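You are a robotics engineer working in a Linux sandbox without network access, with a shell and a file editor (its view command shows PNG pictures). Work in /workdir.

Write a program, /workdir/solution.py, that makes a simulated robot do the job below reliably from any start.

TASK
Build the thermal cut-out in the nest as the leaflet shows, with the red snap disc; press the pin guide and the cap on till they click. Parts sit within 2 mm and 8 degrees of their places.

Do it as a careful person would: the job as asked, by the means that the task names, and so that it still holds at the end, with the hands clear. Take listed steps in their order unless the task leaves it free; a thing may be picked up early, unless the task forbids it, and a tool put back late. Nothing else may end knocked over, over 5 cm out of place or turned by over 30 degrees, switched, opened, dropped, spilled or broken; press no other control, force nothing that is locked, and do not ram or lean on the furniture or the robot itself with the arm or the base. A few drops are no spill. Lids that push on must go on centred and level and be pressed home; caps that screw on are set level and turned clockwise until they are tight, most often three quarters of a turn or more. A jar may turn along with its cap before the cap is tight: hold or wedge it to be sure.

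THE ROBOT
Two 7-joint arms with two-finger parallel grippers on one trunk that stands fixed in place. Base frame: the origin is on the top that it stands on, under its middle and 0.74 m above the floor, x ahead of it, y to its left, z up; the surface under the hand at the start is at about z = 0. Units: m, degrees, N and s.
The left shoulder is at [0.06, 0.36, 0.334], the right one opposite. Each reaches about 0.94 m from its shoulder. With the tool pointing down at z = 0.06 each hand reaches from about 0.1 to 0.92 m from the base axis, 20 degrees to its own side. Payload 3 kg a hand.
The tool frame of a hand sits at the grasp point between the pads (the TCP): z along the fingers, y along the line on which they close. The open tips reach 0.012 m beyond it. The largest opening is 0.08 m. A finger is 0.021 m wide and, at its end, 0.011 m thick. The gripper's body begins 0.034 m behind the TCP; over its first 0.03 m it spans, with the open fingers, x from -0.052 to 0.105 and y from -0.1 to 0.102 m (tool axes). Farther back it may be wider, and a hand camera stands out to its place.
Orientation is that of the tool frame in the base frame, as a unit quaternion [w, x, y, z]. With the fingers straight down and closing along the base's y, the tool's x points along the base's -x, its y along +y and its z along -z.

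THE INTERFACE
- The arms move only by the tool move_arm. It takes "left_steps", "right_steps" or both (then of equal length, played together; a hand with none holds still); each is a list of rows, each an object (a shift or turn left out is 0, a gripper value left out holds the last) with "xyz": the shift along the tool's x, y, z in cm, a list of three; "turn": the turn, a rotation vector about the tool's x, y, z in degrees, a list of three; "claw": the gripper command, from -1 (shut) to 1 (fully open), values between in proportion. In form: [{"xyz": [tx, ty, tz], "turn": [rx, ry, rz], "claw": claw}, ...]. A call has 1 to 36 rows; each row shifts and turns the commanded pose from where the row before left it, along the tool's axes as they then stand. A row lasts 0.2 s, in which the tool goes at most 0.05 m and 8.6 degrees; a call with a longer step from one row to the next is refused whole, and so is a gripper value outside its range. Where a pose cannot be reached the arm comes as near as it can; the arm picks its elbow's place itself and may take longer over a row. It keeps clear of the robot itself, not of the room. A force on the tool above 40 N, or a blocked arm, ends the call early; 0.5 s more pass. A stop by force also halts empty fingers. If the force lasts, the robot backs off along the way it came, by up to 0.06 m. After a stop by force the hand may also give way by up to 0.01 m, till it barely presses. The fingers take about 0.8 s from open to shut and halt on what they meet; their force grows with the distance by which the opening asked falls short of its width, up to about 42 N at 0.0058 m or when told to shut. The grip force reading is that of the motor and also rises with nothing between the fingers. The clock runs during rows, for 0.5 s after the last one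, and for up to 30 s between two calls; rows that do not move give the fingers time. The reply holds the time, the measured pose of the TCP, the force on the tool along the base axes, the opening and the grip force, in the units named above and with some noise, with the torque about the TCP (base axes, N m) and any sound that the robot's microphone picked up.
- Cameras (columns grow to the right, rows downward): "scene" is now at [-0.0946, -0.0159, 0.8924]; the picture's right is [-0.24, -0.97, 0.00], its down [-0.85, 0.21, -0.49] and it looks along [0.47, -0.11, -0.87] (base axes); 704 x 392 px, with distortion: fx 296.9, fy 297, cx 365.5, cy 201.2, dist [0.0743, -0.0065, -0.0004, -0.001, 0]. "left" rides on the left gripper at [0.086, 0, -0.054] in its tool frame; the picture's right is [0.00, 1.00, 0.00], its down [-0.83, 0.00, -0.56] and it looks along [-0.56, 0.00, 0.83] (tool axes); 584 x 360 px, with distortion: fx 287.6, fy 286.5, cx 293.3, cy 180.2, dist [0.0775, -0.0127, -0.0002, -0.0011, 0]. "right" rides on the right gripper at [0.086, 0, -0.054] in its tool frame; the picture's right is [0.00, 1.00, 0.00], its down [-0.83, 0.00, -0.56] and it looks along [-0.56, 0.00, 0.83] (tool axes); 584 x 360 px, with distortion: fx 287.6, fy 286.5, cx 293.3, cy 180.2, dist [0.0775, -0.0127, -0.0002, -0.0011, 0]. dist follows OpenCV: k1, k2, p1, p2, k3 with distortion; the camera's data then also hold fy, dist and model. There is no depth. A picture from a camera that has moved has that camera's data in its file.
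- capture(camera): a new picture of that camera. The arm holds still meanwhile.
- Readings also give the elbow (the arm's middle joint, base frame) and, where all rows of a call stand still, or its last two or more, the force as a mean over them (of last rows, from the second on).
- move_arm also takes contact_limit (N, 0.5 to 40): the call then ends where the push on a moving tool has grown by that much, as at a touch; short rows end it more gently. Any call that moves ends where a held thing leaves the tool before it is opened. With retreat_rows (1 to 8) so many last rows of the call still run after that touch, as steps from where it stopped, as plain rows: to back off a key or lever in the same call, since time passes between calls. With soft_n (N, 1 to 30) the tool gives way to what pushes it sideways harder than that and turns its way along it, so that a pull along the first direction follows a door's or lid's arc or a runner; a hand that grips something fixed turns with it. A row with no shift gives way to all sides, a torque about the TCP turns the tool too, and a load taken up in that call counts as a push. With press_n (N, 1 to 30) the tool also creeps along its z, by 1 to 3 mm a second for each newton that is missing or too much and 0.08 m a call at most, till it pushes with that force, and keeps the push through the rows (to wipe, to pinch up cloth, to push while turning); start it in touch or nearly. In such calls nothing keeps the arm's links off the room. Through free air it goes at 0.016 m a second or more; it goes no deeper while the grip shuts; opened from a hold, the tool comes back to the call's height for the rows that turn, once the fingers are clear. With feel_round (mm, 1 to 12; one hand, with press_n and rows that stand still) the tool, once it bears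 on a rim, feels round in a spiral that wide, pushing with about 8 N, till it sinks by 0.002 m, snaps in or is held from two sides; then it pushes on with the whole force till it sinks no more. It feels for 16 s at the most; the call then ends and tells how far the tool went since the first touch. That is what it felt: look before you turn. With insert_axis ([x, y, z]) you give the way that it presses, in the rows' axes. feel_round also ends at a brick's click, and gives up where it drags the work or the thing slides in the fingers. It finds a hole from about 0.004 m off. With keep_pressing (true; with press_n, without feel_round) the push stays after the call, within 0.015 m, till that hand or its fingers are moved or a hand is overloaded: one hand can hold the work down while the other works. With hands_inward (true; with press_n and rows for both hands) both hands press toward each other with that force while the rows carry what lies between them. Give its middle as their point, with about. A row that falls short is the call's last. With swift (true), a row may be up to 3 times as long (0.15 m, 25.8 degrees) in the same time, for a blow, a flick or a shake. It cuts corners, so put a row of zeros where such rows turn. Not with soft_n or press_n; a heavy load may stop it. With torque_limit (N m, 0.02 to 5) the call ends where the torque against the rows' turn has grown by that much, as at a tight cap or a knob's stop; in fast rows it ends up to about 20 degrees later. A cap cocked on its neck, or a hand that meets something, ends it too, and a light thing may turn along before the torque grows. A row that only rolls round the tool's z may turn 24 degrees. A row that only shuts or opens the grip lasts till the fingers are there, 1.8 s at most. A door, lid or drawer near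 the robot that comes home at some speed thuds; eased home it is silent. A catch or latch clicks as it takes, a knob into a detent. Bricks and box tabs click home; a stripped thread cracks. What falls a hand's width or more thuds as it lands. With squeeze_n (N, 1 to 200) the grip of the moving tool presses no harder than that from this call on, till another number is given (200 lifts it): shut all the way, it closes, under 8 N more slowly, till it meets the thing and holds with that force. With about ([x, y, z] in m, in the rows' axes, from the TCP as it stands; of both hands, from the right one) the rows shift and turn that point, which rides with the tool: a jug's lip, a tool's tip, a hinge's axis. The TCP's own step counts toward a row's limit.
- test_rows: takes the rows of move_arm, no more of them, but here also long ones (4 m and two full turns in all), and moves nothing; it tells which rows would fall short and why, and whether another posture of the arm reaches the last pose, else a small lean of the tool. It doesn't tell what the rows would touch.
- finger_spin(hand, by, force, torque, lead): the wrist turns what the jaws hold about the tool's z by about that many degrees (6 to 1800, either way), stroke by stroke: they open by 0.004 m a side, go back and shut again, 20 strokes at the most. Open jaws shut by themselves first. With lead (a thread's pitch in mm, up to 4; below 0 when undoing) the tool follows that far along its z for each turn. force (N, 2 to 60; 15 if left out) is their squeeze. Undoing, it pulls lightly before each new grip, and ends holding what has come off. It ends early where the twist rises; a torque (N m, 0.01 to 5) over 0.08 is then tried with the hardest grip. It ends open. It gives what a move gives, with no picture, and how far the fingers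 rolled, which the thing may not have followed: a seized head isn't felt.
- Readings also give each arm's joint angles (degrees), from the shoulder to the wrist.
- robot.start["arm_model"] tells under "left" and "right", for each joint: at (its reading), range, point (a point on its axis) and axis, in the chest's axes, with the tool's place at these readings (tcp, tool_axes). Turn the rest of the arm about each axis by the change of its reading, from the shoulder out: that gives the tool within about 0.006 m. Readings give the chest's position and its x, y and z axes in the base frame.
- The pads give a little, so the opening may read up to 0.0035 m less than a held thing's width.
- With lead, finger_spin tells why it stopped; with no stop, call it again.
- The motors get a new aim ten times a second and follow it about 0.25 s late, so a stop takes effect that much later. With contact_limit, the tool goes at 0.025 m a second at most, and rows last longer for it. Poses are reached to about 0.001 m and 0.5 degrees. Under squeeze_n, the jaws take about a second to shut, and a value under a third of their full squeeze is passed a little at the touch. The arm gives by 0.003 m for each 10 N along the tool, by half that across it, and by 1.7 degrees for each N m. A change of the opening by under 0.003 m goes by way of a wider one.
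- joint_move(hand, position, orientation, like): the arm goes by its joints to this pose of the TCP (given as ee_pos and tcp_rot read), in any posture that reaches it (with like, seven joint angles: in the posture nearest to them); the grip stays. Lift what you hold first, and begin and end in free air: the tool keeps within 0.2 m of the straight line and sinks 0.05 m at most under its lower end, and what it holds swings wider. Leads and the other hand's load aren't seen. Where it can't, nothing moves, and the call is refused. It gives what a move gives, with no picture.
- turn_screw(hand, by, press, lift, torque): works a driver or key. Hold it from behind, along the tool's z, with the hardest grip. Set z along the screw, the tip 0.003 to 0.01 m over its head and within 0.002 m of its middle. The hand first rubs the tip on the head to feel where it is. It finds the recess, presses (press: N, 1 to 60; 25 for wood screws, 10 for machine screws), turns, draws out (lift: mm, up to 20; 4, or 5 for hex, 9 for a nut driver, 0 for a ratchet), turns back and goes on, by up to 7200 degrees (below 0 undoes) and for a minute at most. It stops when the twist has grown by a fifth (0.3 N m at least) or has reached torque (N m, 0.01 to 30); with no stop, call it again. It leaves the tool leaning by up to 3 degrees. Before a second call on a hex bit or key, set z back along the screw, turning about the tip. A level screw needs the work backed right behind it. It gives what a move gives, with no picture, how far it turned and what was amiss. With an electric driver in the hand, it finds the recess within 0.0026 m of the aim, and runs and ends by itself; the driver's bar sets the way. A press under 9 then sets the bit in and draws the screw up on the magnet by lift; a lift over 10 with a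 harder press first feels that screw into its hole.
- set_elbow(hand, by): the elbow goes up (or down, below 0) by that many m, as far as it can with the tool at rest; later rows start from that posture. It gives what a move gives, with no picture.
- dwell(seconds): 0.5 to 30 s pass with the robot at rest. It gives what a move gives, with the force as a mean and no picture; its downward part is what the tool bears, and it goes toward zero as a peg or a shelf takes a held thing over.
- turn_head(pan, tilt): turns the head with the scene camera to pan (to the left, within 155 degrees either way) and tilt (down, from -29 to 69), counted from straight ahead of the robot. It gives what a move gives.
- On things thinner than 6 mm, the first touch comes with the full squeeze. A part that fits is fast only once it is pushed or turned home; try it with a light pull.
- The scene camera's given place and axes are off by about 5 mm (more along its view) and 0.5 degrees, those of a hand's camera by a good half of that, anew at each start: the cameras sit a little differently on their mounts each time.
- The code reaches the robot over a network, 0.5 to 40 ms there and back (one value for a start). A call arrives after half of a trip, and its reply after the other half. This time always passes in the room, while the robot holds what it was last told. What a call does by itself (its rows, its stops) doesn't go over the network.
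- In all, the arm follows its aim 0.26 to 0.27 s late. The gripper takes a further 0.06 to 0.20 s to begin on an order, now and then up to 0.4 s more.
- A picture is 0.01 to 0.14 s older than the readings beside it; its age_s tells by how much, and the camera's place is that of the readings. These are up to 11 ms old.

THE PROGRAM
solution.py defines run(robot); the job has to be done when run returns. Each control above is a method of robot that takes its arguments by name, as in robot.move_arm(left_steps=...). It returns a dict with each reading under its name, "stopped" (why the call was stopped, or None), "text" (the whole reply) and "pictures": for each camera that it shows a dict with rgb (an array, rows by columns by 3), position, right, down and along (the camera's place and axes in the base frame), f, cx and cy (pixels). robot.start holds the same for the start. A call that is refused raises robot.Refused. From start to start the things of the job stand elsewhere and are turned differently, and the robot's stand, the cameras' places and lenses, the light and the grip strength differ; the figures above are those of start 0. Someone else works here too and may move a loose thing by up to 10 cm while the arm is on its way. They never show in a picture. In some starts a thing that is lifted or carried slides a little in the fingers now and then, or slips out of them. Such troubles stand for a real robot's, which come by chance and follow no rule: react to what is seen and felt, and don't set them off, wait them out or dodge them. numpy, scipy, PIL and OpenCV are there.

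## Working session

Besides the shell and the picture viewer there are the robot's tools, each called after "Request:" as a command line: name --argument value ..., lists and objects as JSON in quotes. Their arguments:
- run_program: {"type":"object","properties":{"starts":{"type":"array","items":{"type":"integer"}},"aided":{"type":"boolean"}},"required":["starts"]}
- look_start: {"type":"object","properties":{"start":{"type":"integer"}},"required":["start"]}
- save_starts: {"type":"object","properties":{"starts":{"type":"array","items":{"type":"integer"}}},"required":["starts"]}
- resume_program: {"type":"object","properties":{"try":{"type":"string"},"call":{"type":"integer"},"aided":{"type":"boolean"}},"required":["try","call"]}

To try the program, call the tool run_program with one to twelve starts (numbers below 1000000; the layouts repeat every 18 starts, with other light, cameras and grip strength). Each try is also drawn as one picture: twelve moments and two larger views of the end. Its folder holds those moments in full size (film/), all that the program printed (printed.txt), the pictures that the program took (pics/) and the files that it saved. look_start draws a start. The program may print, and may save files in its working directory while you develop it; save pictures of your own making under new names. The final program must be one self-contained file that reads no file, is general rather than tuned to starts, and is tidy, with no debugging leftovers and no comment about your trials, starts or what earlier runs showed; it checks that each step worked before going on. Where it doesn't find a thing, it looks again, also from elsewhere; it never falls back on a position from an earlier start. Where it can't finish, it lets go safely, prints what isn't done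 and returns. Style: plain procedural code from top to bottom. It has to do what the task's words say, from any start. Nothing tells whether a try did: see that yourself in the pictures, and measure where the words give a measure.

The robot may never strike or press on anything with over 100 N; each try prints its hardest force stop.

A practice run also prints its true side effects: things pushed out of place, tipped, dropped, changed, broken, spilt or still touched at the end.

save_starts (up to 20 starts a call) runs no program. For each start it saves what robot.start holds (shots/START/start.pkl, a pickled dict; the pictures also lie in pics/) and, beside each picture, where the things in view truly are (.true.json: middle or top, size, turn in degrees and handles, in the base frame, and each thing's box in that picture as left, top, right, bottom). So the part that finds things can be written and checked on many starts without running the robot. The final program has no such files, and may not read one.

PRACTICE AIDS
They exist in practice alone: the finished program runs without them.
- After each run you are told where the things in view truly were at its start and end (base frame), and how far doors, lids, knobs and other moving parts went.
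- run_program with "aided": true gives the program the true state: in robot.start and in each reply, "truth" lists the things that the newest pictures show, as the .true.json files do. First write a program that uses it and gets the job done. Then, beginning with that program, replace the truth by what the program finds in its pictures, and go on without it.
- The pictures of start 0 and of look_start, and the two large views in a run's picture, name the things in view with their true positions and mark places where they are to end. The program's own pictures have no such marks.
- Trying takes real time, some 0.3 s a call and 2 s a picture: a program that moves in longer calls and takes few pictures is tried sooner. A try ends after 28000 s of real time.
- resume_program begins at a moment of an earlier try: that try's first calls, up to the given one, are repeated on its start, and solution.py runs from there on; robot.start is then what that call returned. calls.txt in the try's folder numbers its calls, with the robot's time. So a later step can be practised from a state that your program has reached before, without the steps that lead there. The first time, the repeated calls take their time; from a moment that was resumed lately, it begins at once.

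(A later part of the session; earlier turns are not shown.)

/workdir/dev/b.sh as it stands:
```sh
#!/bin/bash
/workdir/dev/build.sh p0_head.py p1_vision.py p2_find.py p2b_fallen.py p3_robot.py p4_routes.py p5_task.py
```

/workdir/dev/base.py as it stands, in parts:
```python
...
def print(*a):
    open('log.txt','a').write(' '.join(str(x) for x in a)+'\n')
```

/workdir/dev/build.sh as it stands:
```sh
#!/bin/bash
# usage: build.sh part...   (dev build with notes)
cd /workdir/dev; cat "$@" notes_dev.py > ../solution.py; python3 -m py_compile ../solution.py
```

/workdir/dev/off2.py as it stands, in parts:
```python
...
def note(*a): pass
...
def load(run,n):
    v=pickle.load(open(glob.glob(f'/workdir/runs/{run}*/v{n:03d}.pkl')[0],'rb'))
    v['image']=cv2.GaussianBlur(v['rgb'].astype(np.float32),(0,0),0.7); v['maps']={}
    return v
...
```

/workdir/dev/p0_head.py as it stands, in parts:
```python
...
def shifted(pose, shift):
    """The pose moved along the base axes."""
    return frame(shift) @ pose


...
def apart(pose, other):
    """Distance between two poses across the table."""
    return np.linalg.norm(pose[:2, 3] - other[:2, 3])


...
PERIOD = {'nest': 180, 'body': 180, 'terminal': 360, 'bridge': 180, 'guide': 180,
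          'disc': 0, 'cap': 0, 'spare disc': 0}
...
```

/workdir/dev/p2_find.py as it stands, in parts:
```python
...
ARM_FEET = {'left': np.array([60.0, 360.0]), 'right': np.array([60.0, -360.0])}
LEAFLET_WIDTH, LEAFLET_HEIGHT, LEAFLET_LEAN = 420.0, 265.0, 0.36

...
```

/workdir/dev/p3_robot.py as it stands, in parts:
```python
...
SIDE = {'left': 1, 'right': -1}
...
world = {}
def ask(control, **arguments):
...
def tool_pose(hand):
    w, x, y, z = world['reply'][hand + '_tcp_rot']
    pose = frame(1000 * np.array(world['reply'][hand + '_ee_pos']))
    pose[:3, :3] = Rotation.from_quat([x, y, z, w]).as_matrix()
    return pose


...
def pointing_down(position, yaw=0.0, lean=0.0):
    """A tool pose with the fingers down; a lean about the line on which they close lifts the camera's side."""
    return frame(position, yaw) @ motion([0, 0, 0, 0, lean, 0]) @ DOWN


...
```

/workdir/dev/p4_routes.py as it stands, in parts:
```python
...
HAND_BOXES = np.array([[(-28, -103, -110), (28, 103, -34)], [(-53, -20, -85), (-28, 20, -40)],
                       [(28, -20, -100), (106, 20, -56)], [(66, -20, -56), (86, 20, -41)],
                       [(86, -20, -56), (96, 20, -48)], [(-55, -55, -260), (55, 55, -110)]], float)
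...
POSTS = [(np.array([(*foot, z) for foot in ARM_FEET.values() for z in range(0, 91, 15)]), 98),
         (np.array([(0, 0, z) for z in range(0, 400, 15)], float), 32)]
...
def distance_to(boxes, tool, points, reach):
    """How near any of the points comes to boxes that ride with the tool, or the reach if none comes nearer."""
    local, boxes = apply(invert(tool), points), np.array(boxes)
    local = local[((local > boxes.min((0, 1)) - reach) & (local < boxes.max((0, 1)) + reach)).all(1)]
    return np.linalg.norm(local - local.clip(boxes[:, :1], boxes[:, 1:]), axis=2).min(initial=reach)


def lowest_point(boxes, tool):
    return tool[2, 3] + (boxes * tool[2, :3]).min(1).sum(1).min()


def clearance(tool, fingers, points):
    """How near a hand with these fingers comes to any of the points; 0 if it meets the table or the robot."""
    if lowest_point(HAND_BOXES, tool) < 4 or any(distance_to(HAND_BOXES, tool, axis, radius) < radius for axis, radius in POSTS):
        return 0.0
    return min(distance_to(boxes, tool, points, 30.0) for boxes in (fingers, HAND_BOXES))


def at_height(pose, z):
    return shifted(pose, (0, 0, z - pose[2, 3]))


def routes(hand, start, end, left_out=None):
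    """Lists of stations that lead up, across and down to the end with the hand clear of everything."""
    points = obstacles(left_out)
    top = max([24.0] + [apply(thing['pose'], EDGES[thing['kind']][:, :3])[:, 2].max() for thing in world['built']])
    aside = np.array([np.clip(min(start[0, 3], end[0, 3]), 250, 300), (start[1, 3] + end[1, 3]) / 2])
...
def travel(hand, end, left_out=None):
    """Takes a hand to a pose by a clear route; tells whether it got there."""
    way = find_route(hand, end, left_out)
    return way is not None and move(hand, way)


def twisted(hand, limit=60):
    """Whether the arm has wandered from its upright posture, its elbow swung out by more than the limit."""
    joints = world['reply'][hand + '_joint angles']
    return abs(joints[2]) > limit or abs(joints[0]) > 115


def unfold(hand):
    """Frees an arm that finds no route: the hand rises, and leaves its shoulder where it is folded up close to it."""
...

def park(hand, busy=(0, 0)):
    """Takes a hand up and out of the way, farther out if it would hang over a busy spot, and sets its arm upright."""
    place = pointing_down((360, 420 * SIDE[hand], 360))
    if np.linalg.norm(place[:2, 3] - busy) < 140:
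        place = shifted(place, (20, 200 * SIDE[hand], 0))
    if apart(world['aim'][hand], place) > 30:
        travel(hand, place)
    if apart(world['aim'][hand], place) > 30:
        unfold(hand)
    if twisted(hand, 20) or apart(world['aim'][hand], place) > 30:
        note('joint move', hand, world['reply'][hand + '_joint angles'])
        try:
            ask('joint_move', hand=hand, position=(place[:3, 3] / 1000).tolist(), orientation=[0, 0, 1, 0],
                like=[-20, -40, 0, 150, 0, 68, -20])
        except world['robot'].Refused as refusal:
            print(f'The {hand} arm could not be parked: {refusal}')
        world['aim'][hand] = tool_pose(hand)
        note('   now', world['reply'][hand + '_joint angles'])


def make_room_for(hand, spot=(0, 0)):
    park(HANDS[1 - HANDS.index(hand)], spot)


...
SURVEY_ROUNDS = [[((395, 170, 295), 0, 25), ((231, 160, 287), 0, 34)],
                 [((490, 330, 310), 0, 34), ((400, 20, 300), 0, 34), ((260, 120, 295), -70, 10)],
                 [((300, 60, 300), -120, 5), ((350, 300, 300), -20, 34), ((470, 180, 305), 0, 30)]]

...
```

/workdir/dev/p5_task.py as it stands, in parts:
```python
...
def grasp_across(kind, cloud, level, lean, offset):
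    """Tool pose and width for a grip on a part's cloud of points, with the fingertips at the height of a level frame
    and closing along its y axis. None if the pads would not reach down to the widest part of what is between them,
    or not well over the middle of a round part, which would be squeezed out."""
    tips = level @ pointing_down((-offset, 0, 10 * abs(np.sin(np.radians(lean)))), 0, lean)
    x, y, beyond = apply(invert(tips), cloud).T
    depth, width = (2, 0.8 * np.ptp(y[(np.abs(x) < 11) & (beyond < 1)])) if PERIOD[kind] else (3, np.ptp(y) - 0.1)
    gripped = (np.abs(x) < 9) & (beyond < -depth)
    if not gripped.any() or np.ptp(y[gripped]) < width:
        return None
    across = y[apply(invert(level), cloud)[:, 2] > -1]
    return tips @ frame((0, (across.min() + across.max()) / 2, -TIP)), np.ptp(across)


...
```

View /workdir/runs/041_start170/film.png

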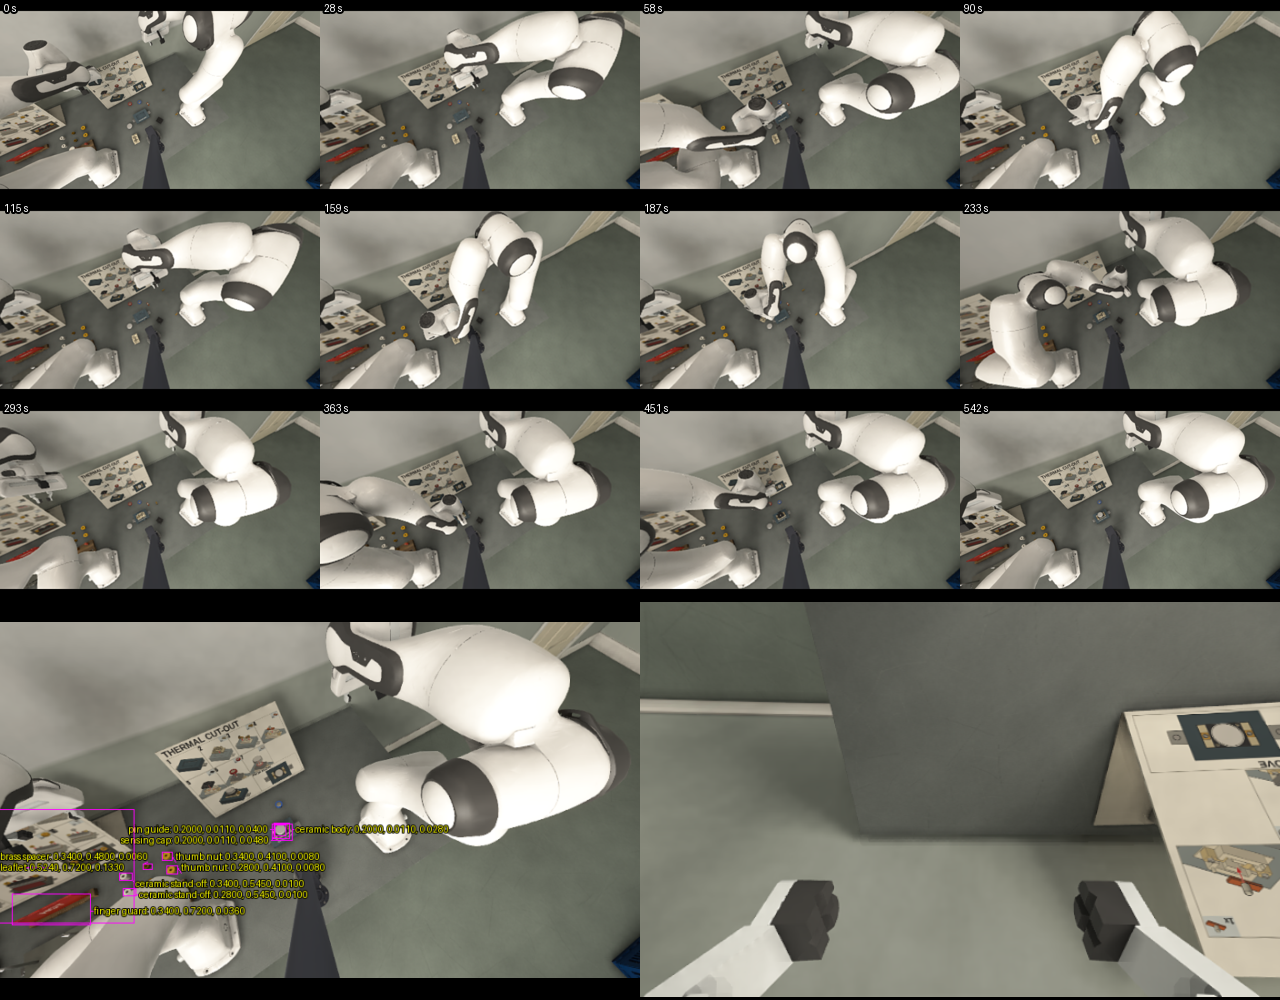

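```bash
cd /workdir && python3 - <<'E'
s=open('dev/p2_find.py').read()
s=s.replace("LEAFLET_WIDTH, LEAFLET_HEIGHT, LEAFLET_LEAN = 420.0, 265.0, 0.36","LEAFLET_WIDTH, LEAFLET_HEIGHT, LEAFLET_DEPTH, LEAFLET_LEAN = 420.0, 265.0, 193.0, 0.36")
open('dev/p2_find.py','w').write(s)
s=open('dev/p4_routes.py').read()
old=s[s.index('def lowest_point'):s.index('def at_height')]
new='''def lowest_point(boxes, tool):
    return tool[2, 3] + (boxes * tool[2, :3]).min(1).sum(1).min()


def near_wall(tool):
    """Whether the hand reaches farther than the back of the leaflet, where the wall may be."""
    farthest = tool[0, 3] + (HAND_BOXES * tool[0, :3]).max(1).sum(1).max()
    return world['leaflet'] is not None and farthest > world['leaflet'][0, 3] + LEAFLET_DEPTH


def clearance(tool, fingers, points):
    """How near a hand with these fingers comes to any of the points; 0 if it meets the table, the wall or the robot."""
    if (lowest_point(HAND_BOXES, tool) < 4 or near_wall(tool)
            or any(distance_to(HAND_BOXES, tool, axis, radius) < radius for axis, radius in POSTS)):
        return 0.0
    return min(distance_to(boxes, tool, points, 30.0) for boxes in (fingers, HAND_BOXES))


'''
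s=s.replace(old,new)
old=s[s.index('def park('):s.index('def make_room_for')]
new='''def take_posture(hand, place, joints):
    """Brings the hand to a place, pointing down, with the arm's joints near these angles."""
    note('joint move', hand, world['reply'][hand + '_joint angles'])
    try:
        ask('joint_move', hand=hand, position=(place[:3, 3] / 1000).tolist(), orientation=[0, 0, 1, 0], like=joints)
    except world['robot'].Refused as refusal:
        print(f'The {hand} arm could not be set upright: {refusal}')
    world['aim'][hand] = tool_pose(hand)
    note('   now', world['reply'][hand + '_joint angles'])


def untwist(hand):
    """Turns a twisted shoulder back at a place where the upper arm can stand plumb, so that the hand hardly swings."""
    place = pointing_down((370, -90 * SIDE[hand], 340))
    if travel(hand, place):
        note('untwist', hand, world['reply'][hand + '_joint angles'])
        ask('set_elbow', hand=hand, by=0.3)
        take_posture(hand, place, [55 * SIDE[hand], 0, 0, 118, 0, 62, 55 * SIDE[hand]])


def park(hand, busy=(0, 0)):
    """Takes a hand up and out of the way, farther out if it would hang over a busy spot, and sets its arm upright."""
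    place = pointing_down((360, 420 * SIDE[hand], 360))
    if np.linalg.norm(place[:2, 3] - busy) < 140:
        place = shifted(place, (20, 200 * SIDE[hand], 0))
    if apart(world['aim'][hand], place) > 30 and not travel(hand, place):
        unfold(hand)
        travel(hand, place)
    if twisted(hand):
        untwist(hand)
        travel(hand, place)
    if twisted(hand, 20) or apart(world['aim'][hand], place) > 30:
        take_posture(hand, place, [-20 * SIDE[hand], -40, 0, 150, 0, 68, -20 * SIDE[hand]])


'''
s=s.replace(old,new)
s=s.replace("[((490, 330, 310), 0, 34), ((400, 20, 300), 0, 34),","[((400, 330, 310), 0, 34), ((400, 20, 300), 0, 34),")
s=s.replace("((470, 180, 305), 0, 30)]]","((415, 200, 305), 0, 30)]]")
open('dev/p4_routes.py','w').write(s)
E
grep -h "   now" runs/041*/log.txt | cut -d']' -f2 | sed 's/\.[0-9]//g' | sort | uniq -c | sort -rn | head -8; grep -h -A1 "joint move right" runs/041*/log.txt | head -8; python3 -c "
import pickle
s=pickle.load(open('/workdir/shots/8/start.pkl','rb'))
print(s['arm_model']['right'])
"
```

```text
     17     now [-15, -46, 3, 155, 3, 71, -14
     15     now [-16, -46, 4, 155, 3, 71, -14
      4     now [-16, -46, 3, 155, 3, 71, -14
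      4     now [-15, -46, 3, 155, 2, 71, -14
      3     now [-15, -46, 4, 155, 2, 71, -14
      2     now [-16, -46, 4, 155, 2, 71, -14
      2     now [-15, -46, 4, 155, 3, 71, -14
      1     now [-83, 22, 97, 120, -18, 117, 58
[65 90s 118w] joint move right [38.1, -60.6, -38.6, 152.4, -32.7, 83.0, 21.0]
[66 92s 119w]    now [-15.8, -46.8, 3.8, 155.2, 3.1, 71.3, -14.3]
--
[64 92s 112w] joint move right [54.7, -74.6, -46.6, 150.7, -44.5, 95.2, 33.7]
[65 94s 113w]    now [-16.0, -46.5, 4.0, 155.0, 2.9, 71.4, -14.2]
--
[151 201s 274w] joint move right [-131.0, 68.5, 135.7, 151.1, -40.4, 90.2, 29.3]
[152 206s 276w]    now [-16.1, -46.4, 4.2, 155.0, 3.1, 71.4, -14.0]
{'at': [1.41, 0.94, -1.42, 131.95, 0.03, 47.11, -0.02], 'range': [[-164.0, 164.0], [-99.0, 99.0], [-164.0, 164.0], [6.0, 174.0], [-164.0, 164.0], [-33.0, 179.0], [-209.0, 119.0]], 'point': [[0.06, -0.36, 0.0], [0.06, -0.36, 0.0], [0.0652, -0.3599, 0.316], [0.1477, -0.3599, 0.3146], [0.4852, -0.36, 0.1137], [0.4852, -0.36, 0.1137], [0.5732, -0.36, 0.0067]], 'axis': [[0.0, 0.0, 1.0], [-0.0246, 0.9997, 0.0], [0.0164, 0.0004, 0.9999], [0.0001, 1.0, -0.0004], [0.7327, -0.0004, -0.6806], [0.0004, 1.0, 0.0], [0.0, 0.0, -1.0]], 'slides': [False, False, False, False, False, False, False], 'tcp': [0.5732, -0.36, -0.0933], 'tool_axes': [[-1.0, 0.0001, 0.0], [0.0001, 1.0, 0.0], [0.0, 0.0, -1.0]]}
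```

```bash
cd /workdir && sed -i 's/\[55 \* SIDE\[hand\], 0, 0, 118, 0, 62, 55 \* SIDE\[hand\]\]/[55, 0, 0, 118, 0, 62, 55]/; s/\[-20 \* SIDE\[hand\], -40, 0, 150, 0, 68, -20 \* SIDE\[hand\]\]/[-20, -40, 0, 150, 0, 68, -20]/' dev/p4_routes.py && grep -n "take_posture(hand" dev/p4_routes.py && cat > dev/fk.py <<'E'
import pickle,numpy as np,re,glob,sys
from scipy.spatial.transform import Rotation as R
M=pickle.load(open('/workdir/shots/8/start.pkl','rb'))['arm_model']
def fk(hand,q):
    m=M[hand]; T=np.eye(4); pts=[]
    for a,p,ax,v in zip(m['at'],m['point'],m['axis'],q):
        S=np.eye(4); S[:3,:3]=R.from_rotvec(np.array(ax)*np.radians(v-a)).as_matrix(); S[:3,3]=p-S[:3,:3]@p
        T=T@S; pts.append(T[:3,:3]@p+T[:3,3])
    pts.append(T[:3,:3]@m['tcp']+T[:3,3])
    return 1000*(np.array(pts)+[0,0,0.334])
if __name__=='__main__':
  np.set_printoptions(precision=0,suppress=True,linewidth=200)
  for f in sum((sorted(glob.glob(f'/workdir/runs/{r}*/log.txt')) for r in sys.argv[1:]),[]):
    L=open(f).read().split('\n')
    for a,b in zip(L,L[1:]):
        m=re.match(r'\[\d+ (\d+)s.*joint move (\w+) (\[.*\])',a); n=re.match(r'\[\d+ (\d+)s.*now (\[.*\])',b)
        if m and n:
            q0,q1=np.array(eval(m[3])),np.array(eval(n[2]))
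            P=np.array([fk(m[2],q0+(q1-q0)*s) for s in np.linspace(0,1,21)])
            print(f[14:26],m[2][0],q0,q1[:3],'dt',int(n[1])-int(m[1]),'sink',(min(P[0,-1,2],P[-1,-1,2])-P[:,-1,2].min()).round(),'max x',P[:,:,0].max().round())
E
python3 dev/fk.py 041 | sort -k1,1 | awk 'NR%2==0' | head -30; dev/b.sh
```

```text
110:def take_posture(hand, place, joints):
127:        take_posture(hand, place, [55, 0, 0, 118, 0, 62, 55])
142:        take_posture(hand, place, [-20, -40, 0, 150, 0, 68, -20])
041_start162 r [ 38. -61. -39. 152. -33.  83.  21.] [-16. -47.   4.] dt 2 sink 0.0 max x 362.0
041_start163 r [ 55. -75. -47. 151. -44.  95.  34.] [-16. -46.   4.] dt 2 sink 0.0 max x 361.0
041_start164 l [ 20. -52. -27. 154. -21.  75.   8.] [-16. -47.   4.] dt 1 sink 0.0 max x 361.0
041_start164 r [ 31. -57. -34. 154. -29.  79.  16.] [-16. -47.   4.] dt 2 sink 0.0 max x 360.0
041_start164 r [-136.   65.  138.  152.  -37.   87.   25.] [-16. -47.   4.] dt 5 sink 226.0 max x 389.0
041_start165 l [-134.   67.  136.  152.  -39.   88.   27.] [-16. -47.   4.] dt 6 sink 227.0 max x 389.0
041_start165 r [ 57. -77. -47. 151. -46.  98.  36.] [-16. -47.   4.] dt 2 sink 0.0 max x 360.0
041_start166 l [-133.   68.  137.  152.  -39.   89.   28.] [-16. -47.   4.] dt 6 sink 227.0 max x 389.0
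041_start166 r [ 53. -73. -46. 151. -44.  94.  32.] [-16. -47.   4.] dt 3 sink 0.0 max x 361.0
041_start167 l [ 54. -73. -46. 150. -44.  94.  33.] [-16. -47.   4.] dt 3 sink 0.0 max x 361.0
041_start167 r [-134.   67.  138.  152.  -38.   88.   27.] [-16. -46.   4.] dt 6 sink 227.0 max x 391.0
041_start168 l [ 34. -58. -36. 153. -30.  82.  18.] [-16. -47.   4.] dt 2 sink 0.0 max x 360.0
041_start168 r [ 16. -51. -23. 155. -18.  74.   6.] [-16. -47.   4.] dt 1 sink 0.0 max x 360.0
041_start168 r [ 47. -67. -44. 152. -39.  88.  28.] [-16. -46.   4.] dt 2 sink 0.0 max x 362.0
041_start169 l [ 24. -53. -29. 154. -23.  77.  11.] [-16. -47.   4.] dt 2 sink 0.0 max x 361.0
041_start169 r [ 15. -51. -23. 155. -18.  74.   6.] [-16. -46.   4.] dt 2 sink 0.0 max x 361.0
041_start170 l [ 61. -81. -48. 150. -48. 101.  39.] [-16. -47.   4.] dt 3 sink 0.0 max x 361.0
041_start170 l [-53. -57.  34. 154.  28.  80. -38.] [-16. -47.   4.] dt 2 sink 0.0 max x 361.0
041_start170 r [-36. -50.  21. 155.  17.  74. -27.] [-16. -46.   4.] dt 1 sink 0.0 max x 360.0
041_start171 l [ 50. -71. -45. 151. -41.  92.  31.] [-16. -47.   4.] dt 3 sink 0.0 max x 360.0
041_start171 l [-42. -52.  25. 154.  20.  76. -31.] [-16. -47.   4.] dt 2 sink 0.0 max x 360.0
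041_start171 r [-35. -49.  20. 154.  16.  74. -26.] [-16. -47.   4.] dt 2 sink 0.0 max x 362.0
041_start172 l [ 37. -61. -38. 153. -32.  83.  21.] [-16. -47.   4.] dt 2 sink 0.0 max x 360.0
041_start172 r [ 52. -72. -45. 151. -43.  93.  31.] [-16. -47.   4.] dt 3 sink 0.0 max x 360.0
041_start173 l [-56. -60.  36. 154.  31.  82. -41.] [-16. -47.   4.] dt 2 sink 0.0 max x 360.0
```

Request:
run_program --starts '[168,170,174,175,176,177,178,179,188,180,181,184]' --aided true

```text
start 168: the program crashed; ended at 223 s after 157 calls; force stops 0; side effects: none; picture: runs/042_start168/film.png
truly, at the start (base frame, m): ceramic body middle [0.222, 0.144, 0.012], turned -29.0 degrees; terminal block middle [0.345, 0.041, 0.007], turned -150.0 degrees; terminal block middle [0.231, -0.199, 0.007], turned -44.0 degrees; contact bridge middle [0.287, -0.289, 0.007], turned -121.0 degrees; red snap disc middle [0.418, -0.148, 0.004], turned 4.0 degrees; pin guide middle [0.209, -0.072, 0.006], turned 165.0 degrees; sensing cap middle [0.191, -0.146, 0.006], turned -95.0 degrees; leaflet middle [0.564, 0.023, 0.133], turned -89.0 degrees; blue snap disc middle [0.42, -0.08, 0.004], turned 90.0 degrees; thumb nut middle [0.44, 0.36, 0.008], turned 90.0 degrees
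truly, at the end (base frame, m): ceramic body middle [0.301, -0.041, 0.028], turned -90.0 degrees; terminal block middle [0.301, -0.062, 0.029], turned -90.0 degrees; contact bridge middle [0.287, -0.289, 0.007], turned -121.0 degrees; red snap disc middle [0.418, -0.148, 0.004], turned 4.0 degrees; pin guide middle [0.209, -0.072, 0.006], turned 165.0 degrees; sensing cap middle [0.191, -0.146, 0.006], turned -95.0 degrees; blue snap disc middle [0.42, -0.08, 0.004], turned 90.0 degrees; leaflet middle [0.564, 0.023, 0.133], turned -89.0 degrees; sample switch middle [0.252, 0.354, 0.022], turned -90.0 degrees; cartridge heater middle [0.308, 0.358, 0.03], turned -90.0 degrees; thumb nut middle [0.38, 0.36, 0.008], turned 90.0 degrees
Traceback (most recent call last):
  File "solution.py", line 1671, in run
    fit_part(kind)
    ~~~~~~~~^^^^^^
  File "solution.py", line 1637, in fit_part
    plan = plan_next(kind)
  File "solution.py", line 1606, in plan_next
    option = planner(thing)
  File "solution.py", line 1236, in plan_move_aside
    for option, there in reachable(thing, side_grips(thing, turns), 30):
                                          ~~~~~~~~~~^^^^^^^^^^^^^^
  File "solution.py", line 1178, in side_grips
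    grasp = grasp_across(kind, cloud, frame((*middle, bottom + lift), heading_of(pose) + turn), lean, offset)
  File "solution.py", line 1163, in grasp_across
    depth, width = (2, 0.8 * np.ptp(y[(np.abs(x) < 11) & (beyond < 1)])) if PERIOD[kind] else (3, np.ptp(y) - 0.1)
                             ~~~~~~^^^^^^^^^^^^^^^^^^^^^^^^^^^^^^^^^^^^
ValueError: zero-size array to reduction operation maximum which has no identity

start 170: the program crashed; ended at 149 s after 190 calls; force stops 0; side effects: none; picture: runs/042_start170/film.png
truly, at the start (base frame, m): ceramic body middle [0.067, 0.121, 0.012], turned -4.0 degrees; terminal block middle [0.069, -0.244, 0.007], turned -82.0 degrees; terminal block middle [0.318, -0.263, 0.007], turned 98.0 degrees; contact bridge middle [0.269, -0.083, 0.007], turned -173.0 degrees; red snap disc middle [0.346, 0.045, 0.004], turned 153.0 degrees; pin guide middle [0.096, -0.099, 0.006], turned 28.0 degrees; sensing cap middle [0.176, 0.121, 0.006], turned 13.0 degrees; leaflet middle [0.502, 0.009, 0.133], turned -88.0 degrees; thumb nut middle [0.34, 0.41, 0.008], turned 90.0 degrees; blue snap disc middle [0.32, -0.03, 0.004], turned 90.0 degrees; thumb nut middle [0.28, 0.41, 0.008], turned 90.0 degrees; cartridge heater middle [0.208, 0.408, 0.03], turned -90.0 degrees; brass spacer middle [0.34, 0.48, 0.006], turned -90.0 degrees; dial thermometer middle [0.208, 0.47, 0.041], turned -90.0 degrees; brass spacer middle [0.28, 0.48, 0.006], turned -90.0 degrees
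truly, at the end (base frame, m): ceramic body middle [0.067, 0.121, 0.012], turned -4.0 degrees; terminal block middle [0.069, -0.244, 0.007], turned -82.0 degrees; terminal block middle [0.318, -0.263, 0.007], turned 98.0 degrees; contact bridge middle [0.269, -0.083, 0.007], turned -173.0 degrees; red snap disc middle [0.346, 0.045, 0.004], turned 153.0 degrees; pin guide middle [0.096, -0.099, 0.006], turned 28.0 degrees; sensing cap middle [0.176, 0.121, 0.006], turned 13.0 degrees; dial thermometer middle [0.208, 0.47, 0.041], turned -90.0 degrees; thumb nut middle [0.34, 0.41, 0.008], turned 90.0 degrees; thumb nut middle [0.28, 0.41, 0.008], turned 90.0 degrees; brass spacer middle [0.34, 0.48, 0.006], turned -90.0 degrees; cartridge heater middle [0.208, 0.408, 0.03], turned -90.0 degrees; brass spacer middle [0.28, 0.48, 0.006], turned -90.0 degrees; ceramic stand-off middle [0.34, 0.545, 0.01], turned -90.0 degrees; ceramic stand-off middle [0.28, 0.545, 0.01], turned -90.0 degrees; sample switch middle [0.152, 0.404, 0.022], turned -90.0 degrees
Traceback (most recent call last):
  File "solution.py", line 1671, in run
    fit_part(kind)
    ~~~~~~~~^^^^^^
  File "solution.py", line 1637, in fit_part
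    plan = plan_next(kind)
  File "solution.py", line 1606, in plan_next
    option = planner(thing)
  File "solution.py", line 1236, in plan_move_aside
    for option, there in reachable(thing, side_grips(thing, turns), 30):
                                          ~~~~~~~~~~^^^^^^^^^^^^^^
  File "solution.py", line 1178, in side_grips
    grasp = grasp_across(kind, cloud, frame((*middle, bottom + lift), heading_of(pose) + turn), lean, offset)
  File "solution.py", line 1163, in grasp_across
    depth, width = (2, 0.8 * np.ptp(y[(np.abs(x) < 11) & (beyond < 1)])) if PERIOD[kind] else (3, np.ptp(y) - 0.1)
                             ~~~~~~^^^^^^^^^^^^^^^^^^^^^^^^^^^^^^^^^^^^
ValueError: zero-size array to reduction operation maximum which has no identity

start 174: the simulator could not run this start; take another

start 175: the program crashed; ended at 211 s after 145 calls; force stops 0; side effects: none; picture: runs/042_start175/film.png
truly, at the start (base frame, m): ceramic body middle [0.116, 0.17, 0.012], turned 133.0 degrees; terminal block middle [0.378, -0.085, 0.007], turned -126.0 degrees; terminal block middle [0.341, -0.313, 0.007], turned -88.0 degrees; contact bridge middle [0.431, -0.15, 0.007], turned 54.0 degrees; red snap disc middle [0.175, -0.123, 0.004], turned 86.0 degrees; pin guide middle [0.435, 0.077, 0.006], turned 75.0 degrees; sensing cap middle [0.419, -0.004, 0.006], turned -96.0 degrees; leaflet middle [0.625, 0.055, 0.133], turned -88.0 degrees; blue snap disc middle [0.42, -0.08, 0.004], turned 90.0 degrees; thumb nut middle [0.44, 0.36, 0.008], turned 90.0 degrees; thumb nut middle [0.38, 0.36, 0.008], turned 90.0 degrees; brass spacer middle [0.44, 0.43, 0.006], turned -90.0 degrees
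truly, at the end (base frame, m): ceramic body middle [0.3, -0.04, 0.028], turned 90.0 degrees; terminal block middle [0.378, -0.085, 0.007], turned -126.0 degrees; terminal block middle [0.339, -0.255, 0.007], turned -91.0 degrees; contact bridge middle [0.431, -0.15, 0.007], turned 54.0 degrees; red snap disc middle [0.175, -0.123, 0.004], turned 86.0 degrees; pin guide middle [0.435, 0.077, 0.006], turned 75.0 degrees; sensing cap middle [0.419, -0.004, 0.006], turned -96.0 degrees; blue snap disc middle [0.42, -0.08, 0.004], turned 90.0 degrees
Traceback (most recent call last):
  File "solution.py", line 1671, in run
    fit_part(kind)
    ~~~~~~~~^^^^^^
  File "solution.py", line 1637, in fit_part
    plan = plan_next(kind)
  File "solution.py", line 1606, in plan_next
    option = planner(thing)
  File "solution.py", line 1236, in plan_move_aside
    for option, there in reachable(thing, side_grips(thing, turns), 30):
                                          ~~~~~~~~~~^^^^^^^^^^^^^^
  File "solution.py", line 1178, in side_grips
    grasp = grasp_across(kind, cloud, frame((*middle, bottom + lift), heading_of(pose) + turn), lean, offset)
  File "solution.py", line 1163, in grasp_across
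    depth, width = (2, 0.8 * np.ptp(y[(np.abs(x) < 11) & (beyond < 1)])) if PERIOD[kind] else (3, np.ptp(y) - 0.1)
                             ~~~~~~^^^^^^^^^^^^^^^^^^^^^^^^^^^^^^^^^^^^
ValueError: zero-size array to reduction operation maximum which has no identity

start 176: the program crashed; ended at 237 s after 169 calls; force stops 0; side effects: none; picture: runs/042_start176/film.png
truly, at the start (base frame, m): ceramic body middle [0.311, 0.241, 0.012], turned 0.0 degrees; terminal block middle [0.19, -0.02, 0.007], turned 121.0 degrees; terminal block middle [0.13, -0.052, 0.007], turned -14.0 degrees; contact bridge middle [0.339, -0.047, 0.007], turned 7.0 degrees; red snap disc middle [0.43, -0.038, 0.004], turned 82.0 degrees; pin guide middle [0.122, 0.061, 0.006], turned -151.0 degrees; sensing cap middle [0.205, -0.131, 0.006], turned -173.0 degrees; leaflet middle [0.583, 0.122, 0.133], turned -90.0 degrees; blue snap disc middle [0.37, 0.02, 0.004], turned 90.0 degrees; thumb nut middle [0.39, 0.46, 0.008], turned 90.0 degrees
truly, at the end (base frame, m): ceramic body middle [0.249, 0.06, 0.028], turned -90.0 degrees; terminal block middle [0.19, -0.02, 0.007], turned 121.0 degrees; terminal block middle [0.25, 0.038, 0.029], turned -90.0 degrees; contact bridge middle [0.339, -0.047, 0.007], turned 7.0 degrees; red snap disc middle [0.43, -0.038, 0.004], turned 82.0 degrees; pin guide middle [0.122, 0.061, 0.006], turned -151.0 degrees; sensing cap middle [0.205, -0.131, 0.006], turned -173.0 degrees; blue snap disc middle [0.37, 0.02, 0.004], turned 90.0 degrees; leaflet middle [0.583, 0.122, 0.133], turned -90.0 degrees; cartridge heater middle [0.258, 0.458, 0.03], turned -90.0 degrees; thumb nut middle [0.33, 0.46, 0.008], turned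 90.0 degrees
Traceback (most recent call last):
  File "solution.py", line 1671, in run
    fit_part(kind)
    ~~~~~~~~^^^^^^
  File "solution.py", line 1637, in fit_part
    plan = plan_next(kind)
  File "solution.py", line 1606, in plan_next
    option = planner(thing)
  File "solution.py", line 1236, in plan_move_aside
    for option, there in reachable(thing, side_grips(thing, turns), 30):
                                          ~~~~~~~~~~^^^^^^^^^^^^^^
  File "solution.py", line 1178, in side_grips
    grasp = grasp_across(kind, cloud, frame((*middle, bottom + lift), heading_of(pose) + turn), lean, offset)
  File "solution.py", line 1163, in grasp_across
    depth, width = (2, 0.8 * np.ptp(y[(np.abs(x) < 11) & (beyond < 1)])) if PERIOD[kind] else (3, np.ptp(y) - 0.1)
                             ~~~~~~^^^^^^^^^^^^^^^^^^^^^^^^^^^^^^^^^^^^
ValueError: zero-size array to reduction operation maximum which has no identity

start 177: the simulator could not run this start; take another

start 178: the program crashed; ended at 169 s after 131 calls; force stops 0; side effects: none; picture: runs/042_start178/film.png
truly, at the start (base frame, m): ceramic body middle [0.361, 0.033, 0.012], turned -138.0 degrees; terminal block middle [0.089, 0.108, 0.007], turned 57.0 degrees; terminal block middle [0.312, -0.081, 0.007], turned 38.0 degrees; contact bridge middle [0.196, 0.306, 0.007], turned 142.0 degrees; red snap disc middle [0.335, 0.239, 0.004], turned 180.0 degrees; pin guide middle [0.16, 0.152, 0.006], turned 94.0 degrees; sensing cap middle [0.193, -0.024, 0.006], turned 95.0 degrees; leaflet middle [0.541, 0.157, 0.133], turned -94.0 degrees; thumb nut middle [0.39, 0.56, 0.008], turned 90.0 degrees; thumb nut middle [0.33, 0.56, 0.008], turned 90.0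 degrees; brass spacer middle [0.39, 0.63, 0.006], turned -90.0 degrees; blue snap disc middle [0.37, 0.12, 0.004], turned 90.0 degrees; brass spacer middle [0.33, 0.63, 0.006], turned -90.0 degrees; ceramic stand-off middle [0.39, 0.695, 0.01], turned -90.0 degrees
truly, at the end (base frame, m): ceramic body middle [0.361, 0.033, 0.012], turned -138.0 degrees; terminal block middle [0.089, 0.108, 0.007], turned 57.0 degrees; terminal block middle [0.312, -0.081, 0.007], turned 38.0 degrees; contact bridge middle [0.196, 0.306, 0.007], turned 142.0 degrees; red snap disc middle [0.335, 0.239, 0.004], turned 180.0 degrees; pin guide middle [0.16, 0.152, 0.006], turned 94.0 degrees; sensing cap middle [0.193, -0.024, 0.006], turned 95.0 degrees; cartridge heater middle [0.258, 0.558, 0.03], turned -90.0 degrees; dial thermometer middle [0.258, 0.62, 0.041], turned -90.0 degrees; thumb nut middle [0.33, 0.56, 0.008], turned 90.0 degrees; thumb nut middle [0.39, 0.56, 0.008], turned 90.0 degrees; blue snap disc middle [0.37, 0.12, 0.004], turned 90.0 degrees; brass spacer middle [0.33, 0.63, 0.006], turned -90.0 degrees; brass spacer middle [0.39, 0.63, 0.006], turned -90.0 degrees; leaflet middle [0.541, 0.157, 0.133], turned -94.0 degrees; cartridge heater middle [0.258, 0.682, 0.03], turned -90.0 degrees
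Traceback (most recent call last):
  File "solution.py", line 1671, in run
    fit_part(kind)
    ~~~~~~~~^^^^^^
  File "solution.py", line 1637, in fit_part
    plan = plan_next(kind)
  File "solution.py", line 1606, in plan_next
    option = planner(thing)
  File "solution.py", line 1236, in plan_move_aside
    for option, there in reachable(thing, side_grips(thing, turns), 30):
                                          ~~~~~~~~~~^^^^^^^^^^^^^^
  File "solution.py", line 1178, in side_grips
    grasp = grasp_across(kind, cloud, frame((*middle, bottom + lift), heading_of(pose) + turn), lean, offset)
  File "solution.py", line 1163, in grasp_across
    depth, width = (2, 0.8 * np.ptp(y[(np.abs(x) < 11) & (beyond < 1)])) if PERIOD[kind] else (3, np.ptp(y) - 0.1)
                             ~~~~~~^^^^^^^^^^^^^^^^^^^^^^^^^^^^^^^^^^^^
ValueError: zero-size array to reduction operation maximum which has no identity

start 179: the simulator could not run this start; take another

start 188: the program crashed; ended at 149 s after 208 calls; force stops 0; side effects: none; picture: runs/042_start188/film.png
truly, at the start (base frame, m): ceramic body middle [0.067, 0.121, 0.012], turned -4.0 degrees; terminal block middle [0.069, -0.244, 0.007], turned -82.0 degrees; terminal block middle [0.318, -0.263, 0.007], turned 98.0 degrees; contact bridge middle [0.269, -0.083, 0.007], turned -173.0 degrees; red snap disc middle [0.346, 0.045, 0.004], turned 153.0 degrees; pin guide middle [0.096, -0.099, 0.006], turned 28.0 degrees; sensing cap middle [0.176, 0.121, 0.006], turned 13.0 degrees; leaflet middle [0.502, 0.009, 0.133], turned -88.0 degrees; thumb nut middle [0.34, 0.41, 0.008], turned 90.0 degrees; thumb nut middle [0.28, 0.41, 0.008], turned 90.0 degrees; brass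 spacer middle [0.34, 0.48, 0.006], turned -90.0 degrees; blue snap disc middle [0.32, -0.03, 0.004], turned 90.0 degrees
truly, at the end (base frame, m): ceramic body middle [0.067, 0.121, 0.012], turned -4.0 degrees; terminal block middle [0.069, -0.244, 0.007], turned -82.0 degrees; terminal block middle [0.318, -0.263, 0.007], turned 98.0 degrees; contact bridge middle [0.269, -0.083, 0.007], turned -173.0 degrees; red snap disc middle [0.346, 0.045, 0.004], turned 153.0 degrees; pin guide middle [0.096, -0.099, 0.006], turned 28.0 degrees; sensing cap middle [0.176, 0.121, 0.006], turned 13.0 degrees; dial thermometer middle [0.208, 0.47, 0.041], turned -90.0 degrees; thumb nut middle [0.34, 0.41, 0.008], turned 90.0 degrees; thumb nut middle [0.28, 0.41, 0.008], turned 90.0 degrees; brass spacer middle [0.34, 0.48, 0.006], turned -90.0 degrees; cartridge heater middle [0.208, 0.408, 0.03], turned -90.0 degrees; brass spacer middle [0.28, 0.48, 0.006], turned -90.0 degrees; ceramic stand-off middle [0.34, 0.545, 0.01], turned -90.0 degrees; ceramic stand-off middle [0.28, 0.545, 0.01], turned -90.0 degrees; sample switch middle [0.152, 0.404, 0.022], turned -90.0 degrees
Traceback (most recent call last):
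  File "solution.py", line 1671, in run
    fit_part(kind)
    ~~~~~~~~^^^^^^
  File "solution.py", line 1637, in fit_part
    plan = plan_next(kind)
  File "solution.py", line 1606, in plan_next
    option = planner(thing)
  File "solution.py", line 1236, in plan_move_aside
    for option, there in reachable(thing, side_grips(thing, turns), 30):
                                          ~~~~~~~~~~^^^^^^^^^^^^^^
  File "solution.py", line 1178, in side_grips
    grasp = grasp_across(kind, cloud, frame((*middle, bottom + lift), heading_of(pose) + turn), lean, offset)
  File "solution.py", line 1163, in grasp_across
    depth, width = (2, 0.8 * np.ptp(y[(np.abs(x) < 11) & (beyond < 1)])) if PERIOD[kind] else (3, np.ptp(y) - 0.1)
                             ~~~~~~^^^^^^^^^^^^^^^^^^^^^^^^^^^^^^^^^^^^
ValueError: zero-size array to reduction operation maximum which has no identity

start 180: the simulator could not run this start; take another

start 181: the simulator could not run this start; take another

start 184: the program crashed; ended at 148 s after 92 calls; force stops 0; side effects: none; picture: runs/042_start184/film.png
truly, at the start (base frame, m): ceramic body middle [0.183, 0.261, 0.012], turned -23.0 degrees; terminal block middle [0.43, 0.049, 0.007], turned 126.0 degrees; terminal block middle [0.231, -0.231, 0.007], turned -28.0 degrees; contact bridge middle [0.164, -0.192, 0.007], turned 74.0 degrees; red snap disc middle [0.226, -0.17, 0.004], turned -132.0 degrees; pin guide middle [0.155, -0.078, 0.006], turned 148.0 degrees; sensing cap middle [0.365, -0.122, 0.006], turned -152.0 degrees; leaflet middle [0.572, -0.008, 0.133], turned -93.0 degrees; blue snap disc middle [0.37, -0.03, 0.004], turned 90.0 degrees; thumb nut middle [0.39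, 0.41, 0.008], turned 90.0 degrees; thumb nut middle [0.33, 0.41, 0.008], turned 90.0 degrees
truly, at the end (base frame, m): ceramic body middle [0.183, 0.261, 0.012], turned -23.0 degrees; terminal block middle [0.43, 0.049, 0.007], turned 126.0 degrees; terminal block middle [0.231, -0.231, 0.007], turned -28.0 degrees; contact bridge middle [0.164, -0.192, 0.007], turned 74.0 degrees; red snap disc middle [0.226, -0.17, 0.004], turned -132.0 degrees; pin guide middle [0.155, -0.078, 0.006], turned 148.0 degrees; sensing cap middle [0.365, -0.122, 0.006], turned -152.0 degrees; dial thermometer middle [0.258, 0.47, 0.041], turned -90.0 degrees; cartridge heater middle [0.258, 0.408, 0.03], turned -90.0 degrees; thumb nut middle [0.33, 0.41, 0.008], turned 90.0 degrees; thumb nut middle [0.39, 0.41, 0.008], turned 90.0 degrees; brass spacer middle [0.33, 0.48, 0.006], turned -90.0 degrees; brass spacer middle [0.39, 0.48, 0.006], turned -90.0 degrees; cartridge heater middle [0.258, 0.532, 0.03], turned -90.0 degrees; ceramic stand-off middle [0.33, 0.545, 0.01], turned -90.0 degrees; ceramic stand-off middle [0.39, 0.545, 0.01], turned -90.0 degrees
Traceback (most recent call last):
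  File "solution.py", line 1671, in run
    fit_part(kind)
    ~~~~~~~~^^^^^^
  File "solution.py", line 1637, in fit_part
    plan = plan_next(kind)
  File "solution.py", line 1606, in plan_next
    option = planner(thing)
  File "solution.py", line 1236, in plan_move_aside
    for option, there in reachable(thing, side_grips(thing, turns), 30):
                                          ~~~~~~~~~~^^^^^^^^^^^^^^
  File "solution.py", line 1178, in side_grips
    grasp = grasp_across(kind, cloud, frame((*middle, bottom + lift), heading_of(pose) + turn), lean, offset)
  File "solution.py", line 1163, in grasp_across
    depth, width = (2, 0.8 * np.ptp(y[(np.abs(x) < 11) & (beyond < 1)])) if PERIOD[kind] else (3, np.ptp(y) - 0.1)
                             ~~~~~~^^^^^^^^^^^^^^^^^^^^^^^^^^^^^^^^^^^^
ValueError: zero-size array to reduction operation maximum which has no identity
```

```bash
cd /workdir && python3 - <<'E'
s=open('dev/p5_task.py').read()
old=s[s.index("    depth, width = (2, 0.8"):s.index("    across = y[apply")]
new='''    between, gripped = (np.abs(x) < 11) & (beyond < 1), (np.abs(x) < 9) & (beyond < (-2 if PERIOD[kind] else -3))
    if not gripped.any() or np.ptp(y[gripped]) < (0.8 * np.ptp(y[between]) if PERIOD[kind] else np.ptp(y) - 0.1):
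        return None
'''
open('dev/p5_task.py','w').write(s.replace(old,new))
E
dev/b.sh; ls runs | grep 042; for s in 174 177 179 180 181; do echo == $s; ls runs/042_start$s | head -5 | tr '\n' ' '; tail -2 runs/042_start$s/log.txt | cut -c1-200; grep "^[0-9]* [a-z_]* {" runs/042_start$s/replies.txt | tail -2 | cut -c1-200; done 2>&1; grep -h -A3 "untwist" runs/042*/log.txt | cut -c1-200; df -h /workdir | tail -1; free -g | head -2; du -sh runs
```

```text
042_start168
042_start170
042_start174
042_start175
042_start176
042_start177
042_start178
042_start179
042_start180
042_start181
042_start184
042_start188
== 174
log.txt pics printed.txt replies.txt solution.py [188 276s 551w]    settled 1 [-0.06 -0.17 -0.1  -0.04  0.34 -0.05]
[189 277s 552w] gripped terminal opening 10.80 [ 0.23 -1.03  0.3   0.04 -0.34  0.05]
192 move_arm {'left_steps': 3, 'contact_limit': 3}
193 dwell {'seconds': 0.5}
== 177
log.txt pics printed.txt replies.txt solution.py [214 276s 517w]    truth bridge [-0.18 -0.02 -0.2 ] tilt 0 yaw -0.33
[214 276s 517w] carrier [ 0.21 -0.5   0.    0.    0.    0.11] 0.63
213 dwell {'seconds': 0.5}
214 capture {'camera': 'right'}
== 179
log.txt pics printed.txt replies.txt solution.py [201 289s 555w] placed terminal [298.62  37.85  22.   -84.83   0.  ] [ 0.96 -0.72  0.    0.    0.    4.91] 0.56
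[203 289s 555w] plan bridge right [ 191.9   179.81   19.1  -175.      0.  ] cost 0.92
204 move_arm {'right_steps': 3, 'squeeze_n': 200}
205 test_rows {'right_steps': 2}
== 180
log.txt pics printed.txt replies.txt solution.py [187 262s 550w] drawn [-0.52  0.06 -0.2   0.11 -0.15  0.1 ] [0.6, 0.5, -0.3]
[192 267s 553w] placed terminal [ 299.56 -162.62   22.    -90.36    0.  ] [ 1.49 -0.1   0.    0.    0.   -0.29] 0.57
191 dwell {'seconds': 0.5}
192 capture {'camera': 'left'}
== 181
log.txt pics printed.txt replies.txt solution.py [175 251s 503w]    now [-1.2, -0.6, 56.5, 117.8, 0.4, 62.7, 55.1]
[178 254s 506w]    test left [ 202.06 -286.91   28.1  -165.21    0.  ] row 3 (row 3: the arm would meet the robot's body; short by 0.025 m and 0.0 degrees; no clear posture reaches the last pose from 
178 test_rows {'left_steps': 3}
179 test_rows {'left_steps': 3}
[123 192s 347w] untwist left [-78.9, 0.8, 134.4, 118.0, -0.8, 62.8, 55.9]
[124 192s 348w] joint move left [-78.9, 0.8, 134.4, 118.0, -0.8, 62.8, 55.9]
[125 198s 411w]    now [-78.3, 0.7, 133.9, 118.0, -0.9, 62.4, 56.0]
[127 201s 417w] joint move left [-127.0, 73.1, 134.0, 151.0, -43.3, 93.8, 32.4]
--
[132 195s 467w] untwist right [-80.7, 1.6, 136.4, 118.6, -1.2, 62.4, 56.2]
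[133 196s 472w] joint move right [-80.7, 1.6, 136.4, 118.6, -1.2, 62.4, 56.2]
[134 201s 475w]    now [-79.9, 0.9, 135.5, 118.2, -0.7, 62.3, 55.8]
[136 204s 477w] joint move right [-126.5, 72.3, 134.3, 150.5, -42.8, 93.6, 32.9]
--
[173 246s 501w] untwist left [-30.7, 18.4, 92.3, 116.0, -20.0, 66.4, 70.0]
[174 248s 501w] joint move left [-32.0, 1.2, 87.8, 116.9, -1.2, 63.3, 56.3]
[175 251s 503w]    now [-1.2, -0.6, 56.5, 117.8, 0.4, 62.7, 55.1]
[178 254s 506w]    test left [ 202.06 -286.91   28.1  -165.21    0.  ] row 3 (row 3: the arm would meet the robot's body; short by 0.025 m and 0.0 degrees; no clear posture reaches the last pose from 
/dev/vda        252G  6.9G   75G   9% /
               total        used        free      shared  buff/cache   available
Mem:               3           0           3           0           0           3
5.3G	runs
```

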